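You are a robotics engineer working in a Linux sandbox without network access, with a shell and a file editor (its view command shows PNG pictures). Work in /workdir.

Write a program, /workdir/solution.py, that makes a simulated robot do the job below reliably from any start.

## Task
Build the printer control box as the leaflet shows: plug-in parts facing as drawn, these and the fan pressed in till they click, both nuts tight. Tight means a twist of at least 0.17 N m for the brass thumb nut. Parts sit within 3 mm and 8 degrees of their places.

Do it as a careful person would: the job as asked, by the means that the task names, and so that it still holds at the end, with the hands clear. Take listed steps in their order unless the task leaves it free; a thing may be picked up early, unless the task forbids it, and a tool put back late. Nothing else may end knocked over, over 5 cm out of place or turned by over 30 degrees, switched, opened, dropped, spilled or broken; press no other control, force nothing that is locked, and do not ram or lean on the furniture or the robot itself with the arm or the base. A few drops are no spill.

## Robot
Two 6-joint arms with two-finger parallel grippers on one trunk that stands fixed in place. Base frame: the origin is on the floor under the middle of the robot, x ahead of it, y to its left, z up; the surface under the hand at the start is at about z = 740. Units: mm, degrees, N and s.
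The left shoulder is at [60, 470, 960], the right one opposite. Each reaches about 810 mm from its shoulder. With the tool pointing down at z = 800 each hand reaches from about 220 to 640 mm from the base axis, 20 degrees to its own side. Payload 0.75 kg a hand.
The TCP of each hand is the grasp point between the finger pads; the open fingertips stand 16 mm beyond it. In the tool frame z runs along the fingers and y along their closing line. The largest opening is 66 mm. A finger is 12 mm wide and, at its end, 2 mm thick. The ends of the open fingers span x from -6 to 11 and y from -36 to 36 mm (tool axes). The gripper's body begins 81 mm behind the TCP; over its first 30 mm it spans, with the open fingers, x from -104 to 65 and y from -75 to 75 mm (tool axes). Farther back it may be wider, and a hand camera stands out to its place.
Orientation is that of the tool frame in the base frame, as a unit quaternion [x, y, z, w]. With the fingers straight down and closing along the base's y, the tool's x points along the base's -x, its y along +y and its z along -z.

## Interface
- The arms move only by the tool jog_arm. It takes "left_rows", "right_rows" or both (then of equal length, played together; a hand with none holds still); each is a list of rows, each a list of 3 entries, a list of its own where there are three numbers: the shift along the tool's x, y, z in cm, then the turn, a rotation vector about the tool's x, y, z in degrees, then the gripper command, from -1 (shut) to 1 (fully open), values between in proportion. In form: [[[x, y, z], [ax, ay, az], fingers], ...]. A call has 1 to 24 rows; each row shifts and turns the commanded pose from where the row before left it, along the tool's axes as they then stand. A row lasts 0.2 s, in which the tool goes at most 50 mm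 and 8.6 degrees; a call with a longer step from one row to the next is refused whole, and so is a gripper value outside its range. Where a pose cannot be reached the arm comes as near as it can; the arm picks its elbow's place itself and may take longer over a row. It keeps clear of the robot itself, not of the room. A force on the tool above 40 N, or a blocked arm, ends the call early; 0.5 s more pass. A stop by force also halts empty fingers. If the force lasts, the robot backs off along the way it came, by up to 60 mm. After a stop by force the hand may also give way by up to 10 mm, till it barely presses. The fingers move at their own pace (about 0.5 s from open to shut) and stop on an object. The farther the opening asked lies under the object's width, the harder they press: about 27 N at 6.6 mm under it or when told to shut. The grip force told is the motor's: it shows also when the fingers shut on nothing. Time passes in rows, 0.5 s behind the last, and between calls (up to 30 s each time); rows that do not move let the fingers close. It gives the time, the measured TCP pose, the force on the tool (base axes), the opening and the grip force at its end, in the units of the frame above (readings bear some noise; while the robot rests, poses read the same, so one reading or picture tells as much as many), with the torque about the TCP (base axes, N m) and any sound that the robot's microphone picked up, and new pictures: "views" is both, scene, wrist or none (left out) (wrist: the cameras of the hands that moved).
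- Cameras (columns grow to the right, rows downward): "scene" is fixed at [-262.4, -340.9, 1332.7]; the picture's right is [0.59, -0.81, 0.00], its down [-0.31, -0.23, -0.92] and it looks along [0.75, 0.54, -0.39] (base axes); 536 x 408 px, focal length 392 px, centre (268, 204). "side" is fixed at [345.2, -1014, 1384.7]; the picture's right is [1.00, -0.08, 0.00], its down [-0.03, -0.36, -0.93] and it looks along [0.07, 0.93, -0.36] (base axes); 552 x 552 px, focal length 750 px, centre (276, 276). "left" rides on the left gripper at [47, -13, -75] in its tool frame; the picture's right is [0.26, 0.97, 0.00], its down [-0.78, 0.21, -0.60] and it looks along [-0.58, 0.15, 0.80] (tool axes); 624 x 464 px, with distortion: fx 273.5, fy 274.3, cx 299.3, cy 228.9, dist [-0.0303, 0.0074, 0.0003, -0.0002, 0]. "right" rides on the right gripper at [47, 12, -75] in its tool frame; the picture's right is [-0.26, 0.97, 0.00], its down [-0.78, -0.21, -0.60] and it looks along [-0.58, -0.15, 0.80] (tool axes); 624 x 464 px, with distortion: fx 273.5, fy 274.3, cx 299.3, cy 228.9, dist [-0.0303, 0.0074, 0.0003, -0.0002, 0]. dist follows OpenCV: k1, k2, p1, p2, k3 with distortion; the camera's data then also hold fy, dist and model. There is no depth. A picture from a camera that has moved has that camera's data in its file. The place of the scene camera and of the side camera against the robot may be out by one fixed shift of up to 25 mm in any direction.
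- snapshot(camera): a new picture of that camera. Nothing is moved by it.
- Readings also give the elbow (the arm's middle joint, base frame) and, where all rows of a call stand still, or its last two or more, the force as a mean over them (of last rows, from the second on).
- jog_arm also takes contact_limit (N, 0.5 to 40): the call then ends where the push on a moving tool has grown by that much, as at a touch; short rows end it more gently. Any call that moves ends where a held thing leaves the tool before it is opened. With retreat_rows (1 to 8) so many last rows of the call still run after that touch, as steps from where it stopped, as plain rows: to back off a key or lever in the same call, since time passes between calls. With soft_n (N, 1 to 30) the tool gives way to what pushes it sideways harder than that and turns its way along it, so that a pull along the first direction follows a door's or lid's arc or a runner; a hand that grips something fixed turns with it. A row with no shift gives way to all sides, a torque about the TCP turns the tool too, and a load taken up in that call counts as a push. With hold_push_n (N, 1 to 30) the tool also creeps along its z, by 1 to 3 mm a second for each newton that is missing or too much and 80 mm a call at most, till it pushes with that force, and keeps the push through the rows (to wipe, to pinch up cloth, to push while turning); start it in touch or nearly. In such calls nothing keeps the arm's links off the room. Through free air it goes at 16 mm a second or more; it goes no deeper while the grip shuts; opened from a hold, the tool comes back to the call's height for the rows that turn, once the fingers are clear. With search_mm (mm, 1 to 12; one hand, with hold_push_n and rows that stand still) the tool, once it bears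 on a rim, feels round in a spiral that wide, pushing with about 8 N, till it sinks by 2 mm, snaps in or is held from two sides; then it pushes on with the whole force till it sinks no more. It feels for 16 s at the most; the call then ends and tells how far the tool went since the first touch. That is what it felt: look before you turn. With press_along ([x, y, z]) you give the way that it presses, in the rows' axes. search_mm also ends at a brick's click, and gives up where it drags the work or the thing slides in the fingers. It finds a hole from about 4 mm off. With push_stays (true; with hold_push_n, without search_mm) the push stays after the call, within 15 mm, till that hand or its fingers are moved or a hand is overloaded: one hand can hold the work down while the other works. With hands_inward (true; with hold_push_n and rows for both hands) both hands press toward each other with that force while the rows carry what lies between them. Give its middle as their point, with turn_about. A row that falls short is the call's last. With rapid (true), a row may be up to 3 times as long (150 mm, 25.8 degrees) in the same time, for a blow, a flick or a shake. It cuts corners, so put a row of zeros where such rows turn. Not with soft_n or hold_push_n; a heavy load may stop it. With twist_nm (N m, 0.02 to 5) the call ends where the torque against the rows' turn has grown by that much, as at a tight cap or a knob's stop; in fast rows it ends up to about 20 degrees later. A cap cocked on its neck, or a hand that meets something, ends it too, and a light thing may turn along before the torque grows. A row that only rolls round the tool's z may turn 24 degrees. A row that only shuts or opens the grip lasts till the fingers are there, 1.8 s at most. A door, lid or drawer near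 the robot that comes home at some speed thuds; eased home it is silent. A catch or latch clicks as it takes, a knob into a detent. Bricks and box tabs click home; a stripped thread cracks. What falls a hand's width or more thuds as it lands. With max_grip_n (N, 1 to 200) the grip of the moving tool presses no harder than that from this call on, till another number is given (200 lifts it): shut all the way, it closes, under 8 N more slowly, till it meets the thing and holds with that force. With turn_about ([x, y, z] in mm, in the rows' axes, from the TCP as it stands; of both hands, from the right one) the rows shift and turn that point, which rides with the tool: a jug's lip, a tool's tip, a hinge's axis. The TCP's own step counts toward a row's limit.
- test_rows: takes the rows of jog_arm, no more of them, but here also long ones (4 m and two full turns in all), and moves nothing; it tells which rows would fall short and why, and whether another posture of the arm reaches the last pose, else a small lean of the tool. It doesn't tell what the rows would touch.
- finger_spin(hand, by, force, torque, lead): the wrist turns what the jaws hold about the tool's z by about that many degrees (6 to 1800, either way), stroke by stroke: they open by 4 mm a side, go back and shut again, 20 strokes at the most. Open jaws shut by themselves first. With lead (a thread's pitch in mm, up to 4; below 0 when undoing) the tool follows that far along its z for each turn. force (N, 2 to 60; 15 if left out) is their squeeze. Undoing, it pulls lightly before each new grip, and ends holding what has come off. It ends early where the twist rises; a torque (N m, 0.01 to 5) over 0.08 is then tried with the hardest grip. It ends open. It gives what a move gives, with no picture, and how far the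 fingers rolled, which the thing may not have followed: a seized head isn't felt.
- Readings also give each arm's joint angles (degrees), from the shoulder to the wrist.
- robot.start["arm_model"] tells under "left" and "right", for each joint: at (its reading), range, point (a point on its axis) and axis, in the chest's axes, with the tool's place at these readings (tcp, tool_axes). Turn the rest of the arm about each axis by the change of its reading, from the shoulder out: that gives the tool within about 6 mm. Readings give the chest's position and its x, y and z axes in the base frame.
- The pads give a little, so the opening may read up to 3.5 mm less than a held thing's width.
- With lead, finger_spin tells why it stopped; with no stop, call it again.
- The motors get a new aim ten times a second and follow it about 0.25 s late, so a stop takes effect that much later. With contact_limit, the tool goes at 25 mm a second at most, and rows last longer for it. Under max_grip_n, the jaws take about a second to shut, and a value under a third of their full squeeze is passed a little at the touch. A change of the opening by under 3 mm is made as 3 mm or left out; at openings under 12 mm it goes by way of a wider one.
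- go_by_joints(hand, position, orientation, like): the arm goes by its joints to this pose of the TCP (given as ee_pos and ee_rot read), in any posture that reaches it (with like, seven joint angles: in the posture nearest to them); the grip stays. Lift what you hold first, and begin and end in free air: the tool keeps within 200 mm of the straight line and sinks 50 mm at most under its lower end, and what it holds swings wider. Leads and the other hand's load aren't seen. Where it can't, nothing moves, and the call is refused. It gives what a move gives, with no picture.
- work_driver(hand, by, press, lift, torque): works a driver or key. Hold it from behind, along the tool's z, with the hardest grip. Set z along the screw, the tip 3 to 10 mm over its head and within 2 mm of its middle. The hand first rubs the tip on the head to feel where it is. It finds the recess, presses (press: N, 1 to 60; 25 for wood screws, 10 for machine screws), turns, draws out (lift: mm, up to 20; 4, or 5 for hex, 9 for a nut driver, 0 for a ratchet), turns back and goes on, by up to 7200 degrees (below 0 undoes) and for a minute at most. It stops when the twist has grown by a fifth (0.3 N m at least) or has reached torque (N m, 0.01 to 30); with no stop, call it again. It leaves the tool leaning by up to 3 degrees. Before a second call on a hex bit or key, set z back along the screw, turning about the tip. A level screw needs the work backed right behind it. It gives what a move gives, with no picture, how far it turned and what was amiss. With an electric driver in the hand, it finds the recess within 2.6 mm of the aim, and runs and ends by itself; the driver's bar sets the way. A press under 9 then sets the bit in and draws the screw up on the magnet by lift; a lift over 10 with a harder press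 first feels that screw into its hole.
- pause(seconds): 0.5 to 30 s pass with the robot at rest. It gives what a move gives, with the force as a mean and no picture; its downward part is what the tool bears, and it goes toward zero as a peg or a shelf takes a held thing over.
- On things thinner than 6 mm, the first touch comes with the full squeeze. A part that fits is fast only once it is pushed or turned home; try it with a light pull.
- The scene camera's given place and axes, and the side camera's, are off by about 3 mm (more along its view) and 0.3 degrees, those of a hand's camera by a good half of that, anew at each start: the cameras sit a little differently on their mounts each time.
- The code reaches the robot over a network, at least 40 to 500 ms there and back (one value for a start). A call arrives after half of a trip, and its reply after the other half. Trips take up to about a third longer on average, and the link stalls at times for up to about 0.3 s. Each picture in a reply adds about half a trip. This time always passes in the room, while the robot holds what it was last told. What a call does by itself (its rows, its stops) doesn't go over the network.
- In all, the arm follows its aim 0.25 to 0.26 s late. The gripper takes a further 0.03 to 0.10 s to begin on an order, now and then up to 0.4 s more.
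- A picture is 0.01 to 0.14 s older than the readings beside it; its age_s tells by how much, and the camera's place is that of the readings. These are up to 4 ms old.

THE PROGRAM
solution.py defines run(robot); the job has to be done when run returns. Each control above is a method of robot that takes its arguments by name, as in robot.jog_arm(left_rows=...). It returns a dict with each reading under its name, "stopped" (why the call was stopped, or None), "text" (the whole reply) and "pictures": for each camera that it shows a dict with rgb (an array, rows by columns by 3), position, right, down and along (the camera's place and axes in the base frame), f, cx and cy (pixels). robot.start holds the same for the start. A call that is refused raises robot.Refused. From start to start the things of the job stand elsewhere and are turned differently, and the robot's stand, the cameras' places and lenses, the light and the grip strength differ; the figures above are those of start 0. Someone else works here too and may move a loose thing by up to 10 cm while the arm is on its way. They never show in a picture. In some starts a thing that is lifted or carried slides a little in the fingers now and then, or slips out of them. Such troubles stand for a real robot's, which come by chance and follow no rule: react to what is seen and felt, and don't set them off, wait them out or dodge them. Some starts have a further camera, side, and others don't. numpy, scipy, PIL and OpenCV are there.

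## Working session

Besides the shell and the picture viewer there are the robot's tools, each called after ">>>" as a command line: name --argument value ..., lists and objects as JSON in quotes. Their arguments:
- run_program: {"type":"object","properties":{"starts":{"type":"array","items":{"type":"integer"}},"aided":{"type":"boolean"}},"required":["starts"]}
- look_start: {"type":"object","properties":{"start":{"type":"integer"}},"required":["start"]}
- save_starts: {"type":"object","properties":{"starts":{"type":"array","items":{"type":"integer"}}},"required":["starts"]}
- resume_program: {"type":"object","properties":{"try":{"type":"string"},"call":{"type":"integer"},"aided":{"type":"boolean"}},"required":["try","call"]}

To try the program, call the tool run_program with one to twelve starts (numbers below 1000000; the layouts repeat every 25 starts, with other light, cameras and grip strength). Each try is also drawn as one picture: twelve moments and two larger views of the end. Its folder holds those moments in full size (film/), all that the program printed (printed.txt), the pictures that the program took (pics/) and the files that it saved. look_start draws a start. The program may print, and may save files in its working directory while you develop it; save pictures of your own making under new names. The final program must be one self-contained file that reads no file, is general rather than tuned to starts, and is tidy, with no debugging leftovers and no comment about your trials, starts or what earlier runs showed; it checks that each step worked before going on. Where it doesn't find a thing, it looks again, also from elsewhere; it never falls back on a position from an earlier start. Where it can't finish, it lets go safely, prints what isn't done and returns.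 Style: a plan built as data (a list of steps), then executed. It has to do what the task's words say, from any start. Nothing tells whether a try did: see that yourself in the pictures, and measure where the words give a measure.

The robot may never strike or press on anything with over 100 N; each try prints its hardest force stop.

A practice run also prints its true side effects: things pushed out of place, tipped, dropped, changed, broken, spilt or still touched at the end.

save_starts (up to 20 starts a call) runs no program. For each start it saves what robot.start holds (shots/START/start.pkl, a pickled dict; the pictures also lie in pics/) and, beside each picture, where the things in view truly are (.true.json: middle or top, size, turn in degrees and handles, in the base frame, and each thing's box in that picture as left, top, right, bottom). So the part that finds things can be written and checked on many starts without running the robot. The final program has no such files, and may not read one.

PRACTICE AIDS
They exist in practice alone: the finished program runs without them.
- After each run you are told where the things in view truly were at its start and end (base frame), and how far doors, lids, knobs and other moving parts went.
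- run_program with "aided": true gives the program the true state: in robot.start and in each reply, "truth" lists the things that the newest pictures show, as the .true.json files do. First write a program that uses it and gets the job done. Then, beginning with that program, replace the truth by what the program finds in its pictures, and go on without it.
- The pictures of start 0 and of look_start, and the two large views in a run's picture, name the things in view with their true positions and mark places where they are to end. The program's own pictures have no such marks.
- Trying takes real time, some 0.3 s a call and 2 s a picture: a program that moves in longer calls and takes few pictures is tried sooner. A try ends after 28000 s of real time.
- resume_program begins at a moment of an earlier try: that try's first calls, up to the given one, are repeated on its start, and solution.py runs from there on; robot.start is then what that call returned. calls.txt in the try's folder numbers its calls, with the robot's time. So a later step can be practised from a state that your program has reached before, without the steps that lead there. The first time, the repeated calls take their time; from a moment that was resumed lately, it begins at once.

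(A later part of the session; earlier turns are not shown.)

```bash
cd /workdir && cat src/a_geom.py src/e_arm.py src/f_bench.py src/g_hand.py src/c_models.py
```

```text
"""Builds the printer control box with two soft arms, steered by the hand cameras.

Lengths are in mm, angles in degrees, and poses are 4 x 4 matrices.
"""
import copy
import functools
import itertools
from collections import namedtuple

import cv2
import numpy as np
from scipy.spatial import ConvexHull
from scipy.spatial.transform import Rotation

# ---------------------------------------------------------------- geometry

UP = np.array([0.0, 0.0, 1.0])


def pose(position=(0, 0, 0), rotation=None):
    T = np.eye(4)
    T[:3, 3] = position
    if rotation is not None:
        T[:3, :3] = rotation
    return T


def shift(x=0.0, y=0.0, z=0.0):
    return pose((x, y, z))


def turn(x=0.0, y=0.0, z=0.0):
    """The pose that is turned by this rotation vector."""
    return pose(rotation=cv2.Rodrigues(np.radians([x, y, z]))[0])


def rotvec(T):
    return Rotation.from_matrix(T[:3, :3]).as_rotvec(degrees=True)


def inverse(T):
    return pose(-T[:3, :3].T @ T[:3, 3], T[:3, :3].T)


def carry(T, points):
    """Points given in the frame T, in the frame that T is given in."""
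    return np.asarray(points, float) @ T[:3, :3].T + T[:3, 3]


def nudge(T, twist):
    """T shifted by twist[:3] and turned about its own origin by twist[3:], in the outer axes."""
    return pose(T[:3, 3] + twist[:3], (turn(*twist[3:]) @ T)[:3, :3])


def gap(A, B):
    """The twist that nudges A to B."""
    return np.r_[B[:3, 3] - A[:3, 3], rotvec(B[:3, :3] @ A[:3, :3].T)]


def unit(v):
    return v / np.maximum(np.linalg.norm(v, axis=-1, keepdims=True), 1e-9)


def norm(v):
    return np.linalg.norm(v, axis=-1)


def angle(u, v):
    return np.degrees(np.arccos(np.clip(unit(u) @ unit(v), -1, 1)))


def heading(v):
    return np.degrees(np.arctan2(v[1], v[0]))


def wrap(degrees):
    return (degrees + 180) % 360 - 180


# ---------------------------------------------------------------- kinematics

ELBOW_OFFSET, UPPER_ARM, FOREARM, HAND = 59.55, 300.0, 300.0, 199.7
DOWN = turn(y=180)


class Chain:
    """One arm: waist, shoulder, elbow, forearm roll, wrist pitch, wrist roll."""

    def __init__(self, shoulder, sense):
        self.shoulder, self.sense = shoulder, sense

    def frames(self, q):
        """The frame of each joint, and last that of the tool."""
        s = self.sense
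        links = [pose(self.shoulder) @ turn(z=s * q[0]), turn(y=q[1]),
                 shift(ELBOW_OFFSET, 0, UPPER_ARM) @ turn(y=q[2]),
                 shift(z=FOREARM) @ turn(z=s * q[3]), turn(y=q[4]), turn(z=s * q[5]), shift(z=HAND)]
        return list(itertools.accumulate(links, np.matmul))

    def forward(self, q):
        return self.frames(q)[-1]

    def jacobian(self, q, point=(0, 0, 0)):
        """Shift (mm) of a point of the tool and turn (degrees) for one degree of each joint."""
        frames = self.frames(q)
        axes = np.array([F[:3, 1] if j in (1, 2, 4) else self.sense * F[:3, 2]
                         for j, F in enumerate(frames[:6])])
        levers = carry(frames[-1], point) - np.array([F[:3, 3] for F in frames[:6]])
        return np.c_[np.radians(np.cross(axes, levers)), axes].T

    def solve(self, T):
        """Joint angles for one pose or a stack of poses, elbow up and wrist bent down."""
        R = T[..., :3, :3]
        wrist = T[..., :3, 3] - HAND * R[..., 2] - self.shoulder
        upper, crook = np.hypot(ELBOW_OFFSET, UPPER_ARM), np.arctan2(ELBOW_OFFSET, UPPER_ARM)
        waist = np.arctan2(wrist[..., 1], wrist[..., 0])
        bend = np.arccos(np.clip((norm(wrist) ** 2 - upper ** 2 - FOREARM ** 2)
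                                 / (2 * upper * FOREARM), -1, 1))
        lift = (np.arctan2(norm(wrist[..., :2]), wrist[..., 2])
                - np.arctan2(FOREARM * np.sin(bend), upper + FOREARM * np.cos(bend)))
        cw, sw = np.cos(waist)[..., None], np.sin(waist)[..., None]
        cf, sf = np.cos(lift + bend)[..., None], np.sin(lift + bend)[..., None]
        outward = cw * R[..., 0, :] + sw * R[..., 1, :]
        x = cf * outward - sf * R[..., 2, :]
        y = cw * R[..., 1, :] - sw * R[..., 0, :]
        z = sf * outward + cf * R[..., 2, :]
        s = self.sense
        return np.degrees(np.stack([
            s * waist, lift - crook, bend + crook, s * np.arctan2(y[..., 2], x[..., 2]),
            np.arccos(np.clip(z[..., 2], -1, 1)), s * np.arctan2(z[..., 1], -z[..., 0])], axis=-1))


# ---------------------------------------------------------------- the arms

# How far a joint's command must lead it before it moves: for friction, for friction under load and for
# sag, the last two for each metre of the hand's lever about the joint.
FRICTION = np.array([0.15, 0.38, 0.05, 0.15, 0.22, 0.19])
LOAD_FRICTION = np.array([0, 1.6, 1.37, 0, 0, 0])
SAG = np.array([0, 2.93, 1.0, 4.0, 0, 0])
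STIFFNESS = np.array([43, 265, 227, 78, 37, 10.4])  # N m for each radian
JOINTS = [0, 1, 3, 4, 5, 6]


class Arm:
    """One arm. `reading` and `command` are the motors' angles; poses going in and out are true ones."""

    def __init__(self, robot, name):
        self.robot, self.name = robot, name
        shoulder = np.add(robot.start["chest position"], robot.start["arm_model"][name]["point"][1])
        self.chain = Chain(np.round(shoulder), -1 if name == "left" else 1)
        self.offsets = np.zeros(6)
        self.more_lead, self.more_slack = np.zeros(6), np.zeros(6)
        self.clicked = False
        self.take(robot.start)
        self.command, self.jaws = self.reading, self.opening

    def take(self, reply):
        """Takes the readings from a reply and tells whether the call ran to its end."""
        self.reply = reply
        self.clicked |= "click" in reply["text"]
        self.opening = reply[self.name + "_opening"]
        coarse = np.array(reply[self.name + "_joint angles"])[JOINTS]
        miss = reply[self.name + "_ee_pos"] - self.chain.forward(coarse)[:3, 3]
        self.reading = coarse + np.linalg.pinv(self.chain.jacobian(coarse)[:3]) @ miss
        if reply["stopped"]:
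            self.command = self.reading
        return not reply["stopped"]

    @property
    def joints(self):
        return self.reading + self.offsets

    @property
    def tool(self):
        return self.chain.forward(self.joints)

    def send(self, command):
        """Gives the motors an absolute command near by, which is truer than rows are."""
        self.command, goal = command, self.chain.forward(command)
        return self.take(self.robot.go_by_joints(hand=self.name, position=goal[:3, 3].tolist(),
                                                 orientation=Rotation.from_matrix(goal[:3, :3]).as_quat().tolist(),
                                                 like=self.reply[self.name + "_joint angles"]))

    def play(self, commands, **options):
        """Sends the motors through these angles in rows short enough to be accepted."""
        rows, here = [], self.chain.forward(self.command)
        for command in commands:
            change = command - self.command
            speeds = [self.chain.jacobian(q) @ change for q in np.linspace(self.command, command, 4)]
            count = int(max(max(norm(v[:3]) / 42, norm(v[3:]) / 8) for v in speeds)) + 1
            for q in np.linspace(self.command, command, count + 1)[1:]:
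                step = inverse(here) @ self.chain.forward(q)
                rows.append([(step[:3, 3] / 10).tolist(), rotvec(step).tolist(), min(2 * self.jaws / FULL_OPENING - 1, 1)])
                here = here @ step
            self.command = command
        for first in range(0, len(rows), 24):
            if not self.take(self.robot.jog_arm(**{self.name + "_rows": rows[first:first + 24]}, **options)):
                return False
        return True

    def lead(self, q, change):
        """How far each command has to be ahead of its joint for the joint to make this change."""
        levers = -np.degrees(self.chain.jacobian(q, (0, 0, -110))[2]) / 1000
        slack = FRICTION + LOAD_FRICTION * np.abs(levers) + self.more_slack
        return np.clip(change / 0.05, -1, 1) * slack - SAG * levers + self.more_lead

    def follow(self, path):
        """Moves through these true joint angles; where a joint turns about, its slack is taken up first."""
        commands = [self.command]
        for before, q in zip([self.joints] + path, path):
            taut = before - self.offsets + self.lead(before, q - before)
            if np.abs(taut - commands[-1]).max() > 0.7:
                commands.append(taut)
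            commands.append(q - self.offsets + self.lead(q, q - before))
        return self.play(commands[1:])

    def step(self, T, free=False):
        """Moves the tool a short way to T. A step through free air also shows how great the slack is."""
        q = self.chain.solve(T)
        change, far = q - self.joints, norm(gap(self.tool, T)[:3]) > 5
        lead, lag = self.lead(q, change), self.command - self.reading
        if far and np.abs(lead - lag)[:3].max() > 0.6:
            self.send(self.command + 0.8 * (lead - lag))
        arrived = self.send(q - self.offsets + lead)
        if free and arrived:
            shortfall = 0.25 * np.clip(q - self.joints, -0.4, 0.4) * (np.abs(change) > 0.1) * (np.abs(change) < 4)
            self.more_lead += shortfall
            self.more_slack += shortfall * np.sign(change)
        return arrived

    def press(self, force):
        """Presses straight down on what the fingertips bear on, each joint giving its due share."""
        J = self.chain.jacobian(self.joints, FINGER_TIP)
        sinking = np.linalg.solve(J, np.r_[-2 * UP, 0, 0, 0])
        torques = -force * np.degrees(J[2]) / 1000
        command = self.reading + self.lead(self.joints, sinking) + sinking + np.degrees(torques / STIFFNESS)
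        return self.play(np.linspace(self.command, command, 5)[1:])

    def relax(self):
        """Takes the strain off the joints without moving them."""
        self.send(self.reading + self.lead(self.joints, np.zeros(6)))

    def set_jaws(self, opening):
        self.jaws = opening
        self.play([self.command])


# ---------------------------------------------------------------- what stands on the bench

BENCH = 740.0
FAR = 45.0


class Trouble(Exception):
    """A step did not work this time."""


class Thing:
    def __init__(self, kind, T, shape=None):
        self.kind, self.T, self.shape = kind, T, shape or SHAPES[kind]
        self.seat = None
        self.tried = []

    @property
    def middle(self):
        return carry(self.T, self.shape.middle)

    @property
    def bottom(self):
        return carry(self.T, self.shape.corners)[:, 2].min()


def obstacle(corners):
    return Thing("obstacle", pose(), Shape([("black", np.asarray(corners, float))], 20.0))


class Bench:
    """The things as they were last seen. A part that is built in has a seat: its pose in the case."""

    def __init__(self):
        self.things = []
        self.obstacles = [obstacle(box("black", (-200, 165), 1400, (0, 850))[1])]
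        self.front = 0.0

    def all(self, *kinds):
        return [thing for thing in self.things if thing.kind in kinds]

    def one(self, kind):
        return self.all(kind)[0]

    def others(self, *without):
        return [thing for thing in self.things if thing not in without]

    def box(self):
        """The case and all that is built into it."""
        return [thing for thing in self.things if thing.seat is not None]

    def move_box(self, T):
        for thing in self.box():
            thing.T = T @ thing.seat

    def room(self, points, without=(), floor=BENCH):
        """How far each point is from the nearest thing, up to FAR."""
        room = np.minimum(points[:, 2] - floor, FAR)
        for thing in self.others(*without) + self.obstacles:
            room = np.minimum(room, thing.shape.distance((points - thing.T[:3, 3]) @ thing.T[:3, :3], FAR))
        return room

    def level(self, point):
        """The height of the bench, or of the board that lies on it, under a point."""
        boards = self.all("module board", "hood board")
        return BENCH + 8 * any((np.abs(carry(inverse(board.T), point)) < board.shape.half)[:2].all() for board in boards)


# ---------------------------------------------------------------- moving and looking with one hand

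JOINT_RANGE = np.array([[-100, -70, 25, -120, 16, -168], [100, 66, 165, 120, 121, 168]])
GRIPPER_BLOCKS = [((-22, 22), (-75, 75), (-100, -66)), ((44, 62), (-22, 22), (-92, -74)),
                  ((-104, -50), (-22, 22), (-135, -103)), ((-45, 28), (-35, 35), (-190, -100))]
Shot = namedtuple("Shot", "hand image reading opening")


@functools.lru_cache(maxsize=None)
def hand_points(opening):
    """Points all over the fingers and the gripper, and the room that each of them needs."""
    points, needs = [], []
    for z in (16.6, 14.5, 12, 9, 6, 2, -2, -7, -12, -18, -25, -32, -40, -50, -60):
        low, high, inner, outer = (np.interp(z, (-40, 16.6), ends) for ends in ((-22, -1), (23, 8.8), (5.7, 0), (27, 2.1)))
        for x, y, side in itertools.product(np.linspace(low, high, 6), np.linspace(inner, outer, 3), (-1, 1)):
            points.append((x, side * (y + opening / 2), z))
            needs.append(0.07 * (16.6 - z))
    for spans in GRIPPER_BLOCKS:
        block = list(itertools.product(*(np.linspace(a, b, int((b - a) / 19) + 2) for a, b in spans)))
        points += block
        needs += [8.0] * len(block)
    return np.array(points), np.array(needs)


def in_range(q):
    return ((q >= JOINT_RANGE[0]) & (q <= JOINT_RANGE[1])).all(-1)


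class Hand(Arm):
    """An arm with its camera, which keeps itself and what it holds clear of the things on the bench."""

    def __init__(self, robot, name, bench):
        super().__init__(robot, name)
        self.bench = bench
        self.camera = Camera(robot.start["pictures"][name], self.tool)
        self.held = self.grip = None
        self.home = shift(290, 0.95 * self.chain.shoulder[1], BENCH + 220) @ DOWN

    def shoot(self):
        self.take(self.robot.pause(seconds=0.5))
        rgb = self.robot.snapshot(camera=self.name)["pictures"][self.name]["rgb"]
        return Shot(self, self.camera.lens.straighten(rgb), self.reading, self.opening)

    def view(self, shot):
        camera = self.camera
        return View(camera.lens, shot.image * camera.gain, self.chain.forward(shot.reading + self.offsets) @ camera.mount,
                    camera.hidden(shot.opening))

    def reaches(self, T):
        return in_range(self.chain.solve(T))

    def leeway(self, T):
        """The least spare room round the hand and its load with the tool at T."""
        points, needs = hand_points(round(max(self.opening, self.jaws)))
        if self.held:
            load = carry(self.grip, self.held.shape.points[::5])
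            points, needs = np.r_[points, load], np.r_[needs, np.zeros(len(load))]
        return (self.bench.room(carry(T, points), [self.held]) - needs).min()

    def route(self, T):
        """Joint angles that lead to T, over the lowest arch that gains room as it leaves its two ends."""
        ends = [(end, self.leeway(end)) for end in (self.tool, T)]
        for lift in (0, 20, 45, 80, 130, 190):
            level = max(self.tool[2, 3], T[2, 3]) + lift - 20
            path = [np.clip(self.chain.solve(shift(z=level - end[2, 3]) @ end), *JOINT_RANGE)
                    for end, _ in ends if lift and level > end[2, 3] + 5] + [self.chain.solve(T)]
            between = [self.chain.forward(q) for a, b in zip([self.joints] + path, path)
                       for q in np.linspace(a, b, int(np.abs((b - a) / (2, 2, 3, 5, 5, 12)).max()) + 3)[1:-1]]
            if all(self.leeway(here) + 2 >= min(28, *(room + 0.25 * norm(here[:3, 3] - end[:3, 3]) for end, room in ends))
                   for here in between):
                break
        return path

    def move(self, T):
        if not self.follow(self.route(T)):
            raise Trouble("the %s arm was stopped on its way" % self.name)

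    def line(self, T):
        """Moves the tool straight to T."""
        twist = gap(self.tool, T)
        shares = np.linspace(0, 1, int(norm(twist[:3]) / 12) + 2)[1:]
        return self.follow([self.chain.solve(nudge(self.tool, share * twist)) for share in shares])

    def reach(self, T, tolerance=1.0):
        """Steps through free air to T and corrects what the fingertips missed it by; height counts half."""
        for _ in range(4):
            if not self.step(T, free=True):
                raise Trouble("the %s arm was stopped on its way" % self.name)
            miss = carry(T, FINGER_TIP) - carry(self.tool, FINGER_TIP)
            if norm(miss * (1, 1, 0.5)) < tolerance:
                break
        log('   reach', _ + 1, miss)  # dev

    def sink(self, T, heights):
        """Steps down through these heights above T till something holds the hand up; gives the height reached."""
        for height in heights:
            self.step(shift(z=height) @ T)
            log('   sink', height, gap(T, self.tool)[:3], self.reply[self.name + '_wrist_force'][2])  # dev
            if self.tool[2, 3] - T[2, 3] > height + 1.6:
                break
        return self.tool[2, 3] - T[2, 3]

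    def park(self):
        if norm(gap(self.tool, self.home)) > 25:
            self.move(self.home)

    def viewpoints(self, point, distance):
        """The tool poses in reach that show the point from this distance, and the directions they see it from."""
        outward = heading(point - self.chain.shoulder)
        leans = np.array([turn(z=outward) @ turn(y=-lean) @ turn(x=side)
                          for lean in (-15, 0, 15, 30, 45) for side in (-30, -15, 0, 15, 30)])
        aims = carry(self.camera.mount, distance * unit(np.array([(0, -0.45, 1), (0, -0.12, 1)])))
        rolls = np.array([turn(z=roll) @ DOWN @ pose(-aim) for roll in range(0, 360, 20) for aim in aims])
        poses = (pose(point) @ leans[:, None] @ rolls).reshape(-1, 4, 4)
        poses = poses[self.reaches(poses)]
        return poses, unit((poses @ self.camera.mount)[:, :3, 3] - point)

    def travel(self, poses):
        """A measure of the way to each pose, about in seconds."""
        return np.abs((self.chain.solve(poses) - self.joints) / (25, 25, 30, 40, 40, 40)).max(-1)

    def shoot_from(self, poses, costs):
        """Takes a picture from the cheapest of these poses that has room."""
        self.jaws = FULL_OPENING
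        for T in poses[np.argsort(costs)]:
            if self.leeway(T) > 20:
                self.move(T)
                return self.shoot()
        raise Trouble("there is no free place to look from")


# ---------------------------------------------------------------- the things of the job
# Each thing has its origin in the middle of its underside (the main board: of its upper face),
# x to the right as drawn in the leaflet, y to the back and z up.

PEGS = [(-64, 44), (64, 14), (-64, -44), (64, -44)]
POSTS = [(-83, 0), (83, 0)]
SOCKET_DEPTH = 6.0
SOCKETS = {  # colour, x, y, pocket along x, pocket along y
    "X": ("black", -42, 32, 8.6, 18.6), "Y": ("black", -14, 32, 8.6, 18.6),
    "Z": ("black", 14, 32, 8.6, 18.6), "E": ("black", 42, 32, 8.6, 18.6),
    "RADIO": ("black", -45, 0, 18.6, 5.0),
    "10A": ("red", -48, -32, 4.4, 15.6), "15A": ("blue", -24, -32, 4.4, 15.6),
    "POWER": ("green", 8, -34, 19.6, 8.6), "HEAT": ("orange", 42, -34, 10.6, 8.6),
}


def board_solids():
    solids = [box("circuit", 140, 100, (-1.6, 0)), box("grey", 26, 14, (0, 20)), box("black", (30, 44), 14, (0, 1)),
              box("grey", (-70, -58), (-24, -12), (0, 7))]
    solids += [prism("grey", 57, y, (0, 9), 3.4) for y in (-8.5, -20.5)]
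    solids += [prism("black", x, y, (0, 0.05), 2.75, 8) for x, y in PEGS]
    for colour, x, y, length, width in SOCKETS.values():
        solids += frame(colour, x, y, (0, SOCKET_DEPTH), length, width, 2)
    return solids


def case_solids():
    solids = [box("black", 184, 109, (0, 4))] + frame("black", 0, 0, (0, 14), 184, 109, 3)
    for x, y in POSTS:
        solids += [prism("black", x, y, (4, 44), 6), prism("grey", x, y, (44, 55), 3), prism("grey", x, y, (55, 58), 1.5, 6)]
    for x, y in PEGS:
        solids += [prism("brass", x, y, (4, 12), 4.5, 6), prism("grey", x, y, (12, 17), 2, 6)]
    return solids


def hood_solids():
    solids = [box("grey", 190, 115, (0, 33)), prism("black", 0, 0, (33, 33.05), 17.5, 16)]
    solids += frame("grey", 0, 0, (33, 42), 40.6, 40.6, 3)
    return solids + [prism("black", x, y, (33, 33.05), 3.7) for x, y in POSTS]


def module_board_solids():
    solids = [box("fibre", 250, 200, (0, 8))] + [box("grey", (x - 2, x + 2), (0, 80), (8, 16)) for x in (-45, 45)]
    for k, pocket in enumerate([(9.5, 19.5)] * 4 + [(5, 16.5)] * 2 + [(19.5, 6)]):
        solids += frame("grey", 33.5 * k - 99, -61, (8, 12.5), *pocket, 2)
    return solids


def hood_board_solids():
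    return ([box("fibre", 250, 200, (0, 8))] + [prism("grey", x, -66, (8, 14), 2.5, 6) for x in (58, 104)]
            + frame("grey", -95, -66, (8, 14), 20.5, 9.5, 2) + frame("grey", -51, -66, (8, 14), 11.5, 9.5, 2))


def foot(colour, length, width, height):
    """The block of a plug-in part that goes into the socket, bevelled below."""
    return colour, np.r_[box(colour, length, width, (0.8, height))[1], box(colour, length - 1.2, width - 1.2, [0])[1]]


def fuse_solids(colour):
    blades = [box("steel", 4.1, sorted((s * 1.9, s * 7)), (0.8, 8)) for s in (-1, 1)]
    return [foot(colour, 4, 15, 8), box(colour, 5, 19, (8, 19))] + blades


def plug_solids(colour, length, poles):
    solids = [foot(colour, length - 2, 8, 8), box(colour, length, 12, (8, 21))]
    for x in 5.08 * (np.arange(poles) - (poles - 1) / 2):
        solids += [prism("grey", x, 0, (21, 21.1), 1.8, 8), box("black", (x - 1.7, x + 1.7), (-6.1, -6), (11.3, 16.3))]
    return solids


def fan_solids():
    dots = [prism("grey", x, y, (20, 20.1), 2, 8) for x in (-16, 16) for y in (-16, 16)]
    return [box("black", 40, 40, (0, 20)), prism("grey", 0, 0, (20, 20.1), 7.1, 16)] + dots


SHAPES = {
    "module board": Shape(module_board_solids(), 3.0),
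    "hood board": Shape(hood_board_solids(), 3.0),
    "case": Shape(case_solids(), 2.0),
    "main board": Shape(board_solids(), 2.0),
    "hood": Shape(hood_solids(), 2.0),
    "driver": Shape([foot("black", 8, 18, 9.2), box("purple", 15, 21, (9.2, 10.8)),
                     box("blue", 14, (-4, 10), (10.8, 21))]),
    "radio": Shape([foot("black", 18, 4.4, 8), box("black", 21, 1.7, (8, 28)),
                    box("steel", 13.6, (-3.4, -0.85), (9.5, 20))]),
    "red fuse": Shape(fuse_solids("red")),
    "blue fuse": Shape(fuse_solids("blue")),
    "green plug": Shape(plug_solids("green", 21, 4)),
    "orange plug": Shape(plug_solids("orange", 12, 2)),
    "nut": Shape([prism("brass", 0, 0, (0, 4), 7), prism("brass", 0, 0, (4, 14), 12),
                  prism("black", 0, 0, (-0.05, 14.05), 3.25)]),
    "fan": Shape(fan_solids(), 1.5),
}

# A finger in the tool's frame, y counted from its gripping face.
FINGER_TIP = np.array([3.9, 0.0, 16.6])
FINGER_EDGES = [((-1, 0.05, 16.6), (8.8, 0.1, 16.6), 8), ((-1, 0.05, 16.6), (-21.4, 5.7, -40), 16),
                ((8.8, 2.1, 16.6), (14.1, 13.9, -10), 16)]
FINGER_HULLS = [
    np.array([(-1, 0, 16.6), (8.8, 0, 16.6), (-1, 2.1, 16.6), (8.8, 2.1, 16.6),
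              (-21.4, 5.7, -40), (-21.4, 27, -40), (20, 5.7, -40), (20, 27, -40)]),
    np.array([(16.7 + 10 * np.cos(a), y, -48 + 10 * np.sin(a)) for a in np.arange(12) * np.pi / 6 for y in (5, 28)]),
    box("black", (-22, 23), (5.7, 28), (-66, -40))[1],
]
```

```bash
cd /workdir && cat src/h_finder.py
```

```text
# ---------------------------------------------------------------- finding the things

CELL = 4.0
GROUND = np.dstack(np.meshgrid(np.arange(160, 900, CELL), np.arange(-640, 700, CELL), indexing="ij"))
DRIFT = spread(1.5, 0.5)
LYING_FLAT = spread((1e3, 1e3, 0.3), (0.1, 0.1, 1e3))

# Big things: their main colour (None: any but the bench's), and the usual heights of that colour and of their origin.
BIG = {"case": ("black", 8, 0), "main board": ("circuit", 17, 17.6), "hood": ("grey", 35, 8),
       "module board": (None, 8, 0), "hood board": (None, 8, 0)}
# Small parts: how many there are and the colours they are spotted by.
SMALL = {"driver": (4, ("blue", "purple")), "blue fuse": (1, ("blue",)), "red fuse": (1, ("red",)),
         "fan": (1, ("black",)), "nut": (2, ("brass",)), "green plug": (1, ("green",)),
         "orange plug": (1, ("orange",)), "radio": (1, ("black",))}
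LOOK_ALIKES = [("blue", "purple"), ("red", "orange", "brass"), ("green", "circuit"), ("black", "circuit", "purple", "blue")]
# The turns about its own z after which a part looks and fits the same.
SYMMETRY = {"red fuse": 180, "blue fuse": 180, "fan": 90, "nut": 30, "hood": 180}
# The wire holes or shield that mark a front: places across it, its y, the mark's height and that of a plain strip.
MARKS = {"green plug": ((-7.6, -2.5, 2.5, 7.6), -6, 13.8, 18.6), "orange plug": ((-2.5, 2.5), -6, 13.8, 18.6),
         "radio": ((-4, 0, 4), -2, 15, 24)}
SIDES_DOWN = [pose(), turn(x=180), turn(x=90), turn(y=90), turn(x=-90), turn(y=-90)]


def ground_map(views, layers, height):
    """One layer of each view laid on a level and averaged, steep views counting most; and where any view sees."""
    points = np.dstack([GROUND, np.full(GROUND.shape[:2], BENCH + height)])
    total = weights = 0
    for view, layer in zip(views, layers):
        pixels = view.pixels(points)
        weight = view.shows(pixels) * unit(points - view.camera[:3, 3])[..., 2] ** 8
        total, weights = total + weight * sample(layer.astype(np.float32), pixels), weights + weight
    return total / (weights + 1e-6), weights > 0.003


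def peaks(score, count, apart):
    """The cells with the highest scores, each this far from the others."""
    score, cells = score.copy(), []
    for _ in range(count):
        cells.append(np.unravel_index(score.argmax(), score.shape))
        score[norm(GROUND - GROUND[cells[-1]]) < apart] = -np.inf
    return cells


def rectangles(kind, views, front, near, count):
    """The likeliest poses of a big thing: where its colour fills its outline and ends there."""
    colour, height, level = BIG[kind]
    chance, seen = ground_map(views, [view.chance[..., COLOUR[colour or "wood"]] for view in views], height)
    if not colour:
        chance = np.clip(1.2 - 2 * chance, -0.2, 1)
    evidence = ((chance - 0.4) * seen * (GROUND[..., 0] > front)).astype(np.float32)
    spots = CELL * (np.indices((91, 91)).transpose(1, 2, 0) - 45)
    yaws, scores = np.arange(-180, 0, 5), []
    for yaw in yaws:
        outside = (np.abs(spots @ turn(z=yaw)[:2, :2]) - SHAPES[kind].half[:2]).max(-1)
        scores.append(cv2.filter2D(evidence, -1, np.select([outside < 0, outside < 24], [1.0, -1.0])))
    best, turns = np.where(near, np.max(scores, axis=0), -1e9), yaws[np.argmax(scores, axis=0)]
    return [shift(*GROUND[cell], BENCH + level) @ turn(z=turns[cell]) for cell in peaks(best, count, 45)]


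def fit_views(shape, T, covariance, views, reaches=(6, 4, 3, 2, 2)):
    """Fits a shape to several pictures in turn; the last one has the most say."""
    fits = []
    for view in views:
        fits.append(view.fit(shape, T, covariance + DRIFT, reaches))
        T, covariance = fits[-1].T, fits[-1].covariance
    return Fit(T, covariance, *np.mean([(fit.edges, fit.colours, fit.area) for fit in fits], axis=0))


def calibrate(hands, sightings):
    """Finds each joint's hidden offset and the things' poses so that all sightings agree."""
    unknowns = hands + list(dict.fromkeys(thing for _, thing, _ in sightings))
    slots = {one: 6 * k + np.arange(6) for k, one in enumerate(unknowns)}
    for round_ in range(10):
        knowledge, pull = np.eye(6 * len(unknowns)) * 1e-4, np.zeros(6 * len(unknowns))
        terms = [(slots[hand], np.eye(6), -hand.offsets, spread((0.7, 0.7, 1), 2.2)) for hand in hands]
        for thing in unknowns[len(hands):]:
            miss = gap(thing.T, levelled(thing.T, BENCH + BIG[thing.kind][2]))
            if thing.kind == "case" or (len(sightings) > 5 and norm(miss[3:]) < 1.3 and abs(miss[2]) < 5.5):
                terms.append((slots[thing], np.eye(6), miss, LYING_FLAT))
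        for shot, thing, fit in sightings:
            chain, q = shot.hand.chain, shot.reading + shot.hand.offsets
            seen = fit.moved(chain.forward(q))
            miss, covariance = gap(seen.T, thing.T), 4 * seen.covariance + spread(0.7, 0.25)
            doubt = 1 + (round_ > 1) * miss @ np.linalg.solve(covariance, miss) / 12
            terms.append((np.r_[slots[shot.hand], slots[thing]], np.c_[chain.jacobian(q, fit.T[:3, 3]), -np.eye(6)],
                          miss, covariance * doubt))
        for slot, J, miss, covariance in terms:
            knowledge[np.ix_(slot, slot)] += J.T @ np.linalg.solve(covariance, J)
            pull[slot] += J.T @ np.linalg.solve(covariance, miss)
        step = np.linalg.solve(knowledge, pull)
        for hand in hands:
            hand.offsets = hand.offsets + step[slots[hand]]
        for thing in unknowns[len(hands):]:
            thing.T = nudge(thing.T, step[slots[thing]])


def levelled(T, height):
    return shift(T[0, 3], T[1, 3], height) @ turn(z=heading(T[:3, 0]))


def mark_evidence(kind, T, views):
    """Above zero where the pictures show a part's mark on the face that T makes its front, below where not."""
    across, y, mark, plain = MARKS[kind]
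    evidence = 0.0
    for view in views:
        pixels = view.pixels(carry(T, [[(x, y, z) for x in across] for z in (mark, plain)]))
        facing = -T[:3, 1] @ unit(view.camera[:3, 3] - carry(T, (0, y, mark)))
        if facing > 0.25 and view.shows(pixels).all():
            ratio = np.divide(*sample(view.image, pixels).max(2).mean(1) + 10)
            evidence += facing * np.clip(4 * (ratio - 1.3) if kind == "radio" else 5 * (0.75 - ratio), -1, 1)
    return evidence


class Finder:
    """Looks over the bench with the hand cameras and enters what it finds."""

    def __init__(self, bench, hands):
        self.bench, self.hands = bench, hands
        self.shots = []

    def views(self, shots):
        return [shot.hand.view(shot) for shot in shots]

    def call(self, hand):
        """Gets the other hand out of this one's way."""
        for other in self.hands:
            if other is not hand:
                other.park()
        return hand

    def nearest_hand(self, point):
        return self.call(min(self.hands, key=lambda hand: norm(point - hand.chain.shoulder)))

    def sweep(self, twist=0):
        """Pictures of the whole working area from high above."""
        shots = []
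        for hand in self.hands:
            side = np.sign(hand.chain.shoulder[1])
            self.call(hand).jaws = FULL_OPENING
            for x, y, yaw in ((300, 400, -70), (440, 420, 15), (550, 400, -20), (540, 230, 20),
                              (440, 230, -25), (430, 70, -10), (310, 120, -90)):
                hand.move(shift(x, side * y, BENCH + 200) @ turn(z=side * (yaw + twist)) @ DOWN)
                shots.append(hand.shoot())
        return shots

    def survey(self):
        for hand in self.hands:
            hand.step(shift(z=4) @ hand.tool)
        self.shots = self.sweep()
        for hand in self.hands:
            images = [shot.image for shot in self.shots if shot.hand is hand]
            hand.camera.balance(images)
            hand.camera.calibrate(images, FULL_OPENING)
        self.find_front()
        self.guess_big_things()
        self.bench.obstacles.append(obstacle(box("black", (0, 1000), 1400, (0, BENCH + 50))[1]))
        sightings = []
        for hand in self.hands[::-1]:
            near = min(self.bench.all("main board", "hood"), key=lambda thing: norm(thing.middle - hand.chain.shoulder))
            for thing, count in ((near, 6), (self.bench.one("case"), 3)):
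                self.sight(self.call(hand), thing, count, sightings)
        self.bench.obstacles.pop()
        self.find_front()
        self.find_boards()
        self.find_obstacles()

    def find_front(self):
        views = self.views(self.shots)
        wood, seen = ground_map(views, [view.chance[..., COLOUR["wood"]] for view in views], 0)
        step = np.convolve(((wood - 0.5) * seen).sum(1) / (seen.sum(1) + 20), np.repeat([1, -1], 6), "same")
        self.bench.front = GROUND[np.argmax(step[:len(step) // 2]), 0, 0] - CELL / 2

    def guess_big_things(self):
        views = self.views(self.shots)
        for kind in ("main board", "hood", "case"):
            guesses = rectangles(kind, views, self.bench.front + 20, True, 1)
            self.bench.things.append(Thing(kind, guesses[0]))
            log('guess', kind, brief(guesses[0]))  # dev
        self.find_obstacles()

    def find_obstacles(self):
        """Whatever else covers a good patch of the bench is taken to be tall."""
        views = self.views(self.shots)
        bare, seen = ground_map(views, [view.chance[..., [COLOUR["wood"], COLOUR["fibre"]]].sum(-1) for view in views], 0)
        foreign = seen & (bare < 0.65) & (GROUND[..., 0] > self.bench.front + 60) & ~self.surroundings(45)
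        foreign &= np.abs(GROUND[..., 1] - self.bench.one("case").T[1, 3]) < 560
        count, labels = cv2.connectedComponents(cv2.morphologyEx(foreign.astype(np.uint8), cv2.MORPH_OPEN, np.ones((15, 15))))
        del self.bench.obstacles[1:]
        for label in range(1, count):
            corners = cv2.approxPolyDP(cv2.convexHull(GROUND[labels == label].astype(np.float32)), 4, True)[:, 0]
            self.bench.obstacles.append(obstacle([(x + rise / 2, y, BENCH + rise) for x, y in corners for rise in (0, 280)]))
            log('obstacle', corners.min(0), corners.max(0))  # dev

    def surroundings(self, margin):
        """The cells of the bench that lie under the big things or this near to them."""
        return (GROUND[..., 0] > self.bench.front + 6) & np.any(
            [(np.abs((GROUND - thing.T[:2, 3]) @ thing.T[:2, :2]) < thing.shape.half[:2] + margin).all(-1)
             for thing in self.bench.all(*BIG)], axis=0)

    def locate(self, thing, view, within):
        """The best fit in one picture of a big thing that may lie this far from where it is entered."""
        near = norm(GROUND - thing.T[:2, 3]) < within
        starts = [thing.T] + [T @ turn(z=flip) for T in rectangles(thing.kind, [view], self.bench.front, near, 1) for flip in (0, 180)]
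        fits = [view.fit(thing.shape, T @ shift(z=rise), spread(15, 5), (16, 12, 8, 5, 3, 2, 2))
                for T in starts for rise in (0, 12)]
        return max(fits, key=lambda fit: fit.merit * fit.edges)

    def sight(self, hand, thing, count, sightings):
        """Looks at a big thing in unlike postures, which shows where it is and how the joints are off."""
        postures, found = [], 0
        for _ in range(2 * count):
            poses, directions = hand.viewpoints(thing.middle, 230)
            joints = hand.chain.solve(poses) / (15, 15, 20, 25, 25, 70)
            novelty = np.min([norm(joints - q) for q in postures], axis=0) if postures else 10 * directions[:, 2]
            probe = hand.view(self.shots[0]._replace(opening=FULL_OPENING))
            shares = np.array([probe.share(thing.shape, probe.camera @ inverse(T @ hand.camera.mount) @ thing.T) for T in poses])
            shot = hand.shoot_from(poses, 30 * np.maximum(0.92 - shares, 0) + 10 * (directions[:, 2] < 0.72) - novelty)
            postures.append(hand.joints / (15, 15, 20, 25, 25, 70))
            self.shots.append(shot)
            fit = self.locate(thing, hand.view(shot), 130)
            log('sight', hand.name, thing.kind, fit.edges, fit.colours, gap(thing.T, fit.T))  # dev
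            if fit.edges > 0.5 and fit.colours > 0.5:
                if norm(gap(thing.T, fit.T)) > 25 + 25 * (found < 2):
                    sightings[:] = [one for one in sightings if one[1] is not thing]
                    thing.T = fit.T
                sightings.append((shot, thing, fit.moved(inverse(hand.tool))))
                calibrate(self.hands, sightings)
                found += 1
                if found == count:
                    return
        if not found:
            raise Trouble("the %s was not found" % thing.kind)

    def find_boards(self):
        """Finds the two flat boards that the parts were laid out on."""
        whole = [view.past(self.bench.all("case")) for view in self.views(self.shots)]
        views = [view.past(self.bench.things) for view in whole]
        for kind, load in (("module board", "main board"), ("hood board", "hood")):
            fits = []
            for T in rectangles(kind, whole, self.bench.front, norm(GROUND - self.bench.one(load).T[:2, 3]) < 150, 3):
                best = sorted(views, key=lambda view: view.share(SHAPES[kind], T) / norm(gap(view.camera, T)[:3]))[-5:]
                fits += [fit_views(SHAPES[kind], T @ turn(z=flip), spread((8, 8, 0), (0, 0, 4)), best, (10, 6, 3, 2, 2))
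                         for flip in (0, 180)]
            log(kind, np.array([100 * f.edges * f.colours for f in fits]))  # dev
            best = max(fits, key=lambda fit: fit.edges * fit.colours * (1 + 0.07 * fit.T[0, 1]))
            self.bench.things.append(Thing(kind, levelled(best.T, BENCH)))

    def candidates(self, kind):
        """Places where the part's colour shows and no known thing accounts for it, the likeliest first."""
        keys = SMALL[kind][1]
        alike = [COLOUR[name] for name in next(names for names in LOOK_ALIKES if keys[0] in names)]
        views = self.views(self.shots)
        layers = [view.chance[..., [COLOUR[key] for key in keys]].max(-1)
                  * ~widen(np.isin(view.backdrop(self.bench.things)[1], alike), 4) for view in views]
        chance, size = ground_map(views, layers, 16)[0], SHAPES[kind].half.max() / CELL
        score = cv2.GaussianBlur(chance, (0, 0), size / 2) - 1.5 * cv2.GaussianBlur(chance, (0, 0), 2 * size)
        points = np.c_[GROUND.reshape(-1, 2), np.full(score.size, BENCH + 5)]
        score *= (self.bench.room(points, self.bench.things, 0) > 20).reshape(score.shape)
        score *= 0.5 * self.surroundings(60) + 0.5 * self.surroundings(150)
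        return [np.r_[GROUND[cell], BENCH + 14] for cell in peaks(score, 8, 22) if score[cell] > 0.05]

    def close_views(self, point):
        """Two near pictures of a place from unlike directions; those at hand are used again."""
        views, sides = [], []
        for shot in self.shots[::-1]:
            camera = shot.hand.chain.forward(shot.reading + shot.hand.offsets) @ shot.hand.camera.mount
            side = camera[:3, 3] - point
            if len(views) < 2 and norm(side) < 185 and angle(side, UP) < 45 and all(angle(side, s) > 30 for s in sides):
                view = shot.hand.view(shot)
                if view.shows(view.pixels(point + box("black", 40, 40, 20)[1])).all():
                    views.append(view)
                    sides.append(side)
        while len(views) < 2:
            views.append(self.close_view(point, sides))
            sides.append(views[-1].camera[:3, 3] - point)
        return views

    def close_view(self, point, sides, distance=155):
        """A new picture of a place, slantwise and from another direction than these."""
        hand = self.nearest_hand(point)
        poses, directions = hand.viewpoints(point, distance)
        alike = sum(np.maximum(45 - angle(directions, side), 0) for side in sides)
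        self.shots.append(hand.shoot_from(poses, hand.travel(poses) + np.abs(angle(directions, UP) - 30) / 4
                                          + alike / 3 + 10 * self.blocked(point, directions)))
        return hand.view(self.shots[-1])

    def blocked(self, point, directions):
        return np.any([self.bench.room(point + reach * directions) < 8 for reach in (28, 42)], axis=0)

    def recognise(self, kind, point, views):
        """The best fit of a small part near a point, whichever way it lies."""
        shape, keys = SHAPES[kind], [COLOUR[key] for key in SMALL[kind][1]]
        known = [thing for thing in self.bench.all(*SMALL) if norm(thing.middle - point) < 70]
        views = [view.past(known, 1) for view in views]
        point = self.colour_middle(keys, point, views, shape.half.max() + 4)
        anchor = np.concatenate([face for face, colour in zip(shape.faces, shape.colours) if colour in keys]).mean(0)
        level, best = self.bench.level(point), []
        for tilt, favour in ((3, 1.15), (15, 1)):
            fits = []
            for side, yaw in itertools.product(SIDES_DOWN[:{360: 6, 180: 4}.get(SYMMETRY.get(kind, 360), 3)], range(0, 360, 30)):
                T = turn(z=yaw) @ side @ pose(-anchor)
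                height = level - carry(T, shape.corners)[:, 2].min() if tilt < 5 else point[2]
                T = pose(views[0].on_level(views[0].pixels(point), height)) @ T
                fits.append((views[0].fit(shape, T, spread((4, 4, 2), (tilt, tilt, 15)), (10, 6, 4)), side))
            fits.sort(key=lambda one: -one[0].merit)
            for fit, side in fits[:12]:
                fit = fit_views(shape, fit.T, spread(2, (tilt, tilt, 12)), views[::-1])
                fit = fit_views(shape, fit.T, spread(1, (tilt / 2, tilt / 2, 6)), views, (4, 3, 2, 2))
                best.append((fit.merit * favour * (1.1 if side[2, 2] == 1 else 1), fit))
        return max(best, key=lambda one: one[0])[1]

    @staticmethod
    def colour_middle(keys, point, views, radius):
        """Where the lines of sight through the middles of the coloured patches near a point meet."""
        for _ in range(4):
            knowledge, pull = np.eye(3) * 0.02, point * 0.02
            for view in views:
                rows, columns = np.nonzero((view.chance[..., keys].max(-1) > 0.5) & ~view.hidden)
                rays = unit(view.lens.rays[rows, columns] @ view.camera[:3, :3].T)
                rays = rays[norm(np.cross(rays, point - view.camera[:3, 3])) < radius]
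                if len(rays):
                    across = np.eye(3) - np.outer(*[unit(rays.mean(0))] * 2)
                    knowledge, pull = knowledge + across, pull + across @ view.camera[:3, 3]
            point = np.linalg.solve(knowledge, pull)
        return point

    def search(self, kind):
        """Enters the missing parts of this kind that the pictures at hand lead to; tells whether all are there."""
        count, keys = SMALL[kind]
        for point in self.candidates(kind) if len(self.bench.all(kind)) < count else []:
            if any(norm(thing.middle - point) < 13 for thing in self.bench.all(*SMALL)):
                continue
            try:
                views = self.close_views(point)
            except Trouble:
                continue
            rivals = [other for other in SMALL if other == kind or keys[0] == SMALL[other][1][0] == "blue"]
            fits = {other: self.recognise(other, point, views) for other in rivals}
            found, fit = max(fits.items(), key=lambda item: item[1].merit)
            log('search', kind, point, [(k, round(float(f.edges), 2), round(float(f.colours), 2), int(f.merit)) for k, f in fits.items()])  # dev
            halo = views[-1].past(self.bench.all("case", "main board", *SMALL)).halo(SHAPES[found], fit.T, [COLOUR[key] for key in keys])
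            overlap = -self.bench.room(carry(fit.T, SHAPES[found].points), floor=0).min()
            log('   halo', halo, overlap)  # dev
            if fit.edges - halo > 0.3 and fit.colours > 0.55 and overlap < 6 and len(self.bench.all(found)) < SMALL[found][0]:
                self.bench.things.append(Thing(found, fit.T))
                if found in MARKS:
                    self.tell_front(self.bench.things[-1])
                self.settle(self.bench.things[-1])
            if len(self.bench.all(kind)) == count:
                break
        return len(self.bench.all(kind)) == count

    def settle(self, thing):
        """Enters a part at the height where it just touches what it lies on."""
        level = self.bench.level(thing.middle)
        if abs(thing.bottom - level) < 4:
            thing.T = shift(z=level - thing.bottom) @ thing.T
        elif thing.bottom < BENCH + 4:
            thing.T = shift(z=BENCH - thing.bottom) @ thing.T

    def find_parts(self):
        """Finds every small part that is not entered yet, with new sweeps if need be."""
        for twist in (12, -15, 25):
            missing = [kind for kind in SMALL if not self.search(kind)]
            if not missing:
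                return
            self.shots = self.sweep(twist)
        raise Trouble("not found: " + ", ".join(missing))

    def find_again(self, thing):
        """Looks for a thing that is not where it was entered: first round that place, then everywhere."""
        point = np.r_[thing.middle[:2], BENCH + 25]
        self.shots = []
        if thing.kind in BIG:
            return self.follow_big(thing)
        self.bench.things.remove(thing)
        self.close_view(point, [self.close_view(point, [], 230).camera[:3, 3] - point], 230)
        self.find_parts()

    def follow_big(self, thing):
        sides = []
        for distance in (260, 320, 260, 320):
            view = self.close_view(thing.middle, sides, distance)
            sides.append(view.camera[:3, 3] - thing.middle)
            fit = self.locate(thing, view, 160)
            if fit.edges > 0.5 and fit.colours > 0.5:
                moved, thing.T = norm(gap(thing.T, fit.T)), fit.T
                if moved < 10:
                    return
        raise Trouble("the %s was not found again" % thing.kind)

    def tell_front(self, thing):
        """Turns the entry of a plug or the radio so that its front is where pictures show its mark."""
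        turns = [turn(z=yaw) for yaw in range(0, 360, 90 if thing.kind == "orange plug" else 180)]
        views = []
        for _ in range(4):
            hand = self.nearest_hand(thing.middle)
            poses, directions = hand.viewpoints(thing.middle, 150)
            evidence = np.array([mark_evidence(thing.kind, thing.T @ one, views) for one in turns])
            fronts = np.array([-(thing.T @ one)[:3, 1] for one in turns])
            unseen = (np.abs(evidence) < 0.3) & (fronts[:, 2] > -0.55)
            if np.diff(np.sort(evidence))[-1] > 0.35 and not (unseen.any() and evidence.max() < 0.35):
                break
            news = np.clip(directions @ fronts[unseen if unseen.any() else fronts[:, 2] > -0.55].T, 0.25, 0.65).sum(1)
            self.shots.append(hand.shoot_from(poses, hand.travel(poses) - 30 * news + 10 * self.blocked(thing.middle, directions)))
            view = hand.view(self.shots[-1])
            seen = view.fit(thing.shape, thing.T, spread(2.5, 3))
            view.camera = thing.T @ inverse(seen.T) @ view.camera
            views.append(view)
        evidence = [mark_evidence(thing.kind, thing.T @ one, views) for one in turns]
        log('front', thing.kind, np.array(evidence) * 10, len(views))  # dev
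        thing.T = thing.T @ turns[np.argmax(evidence)]
```

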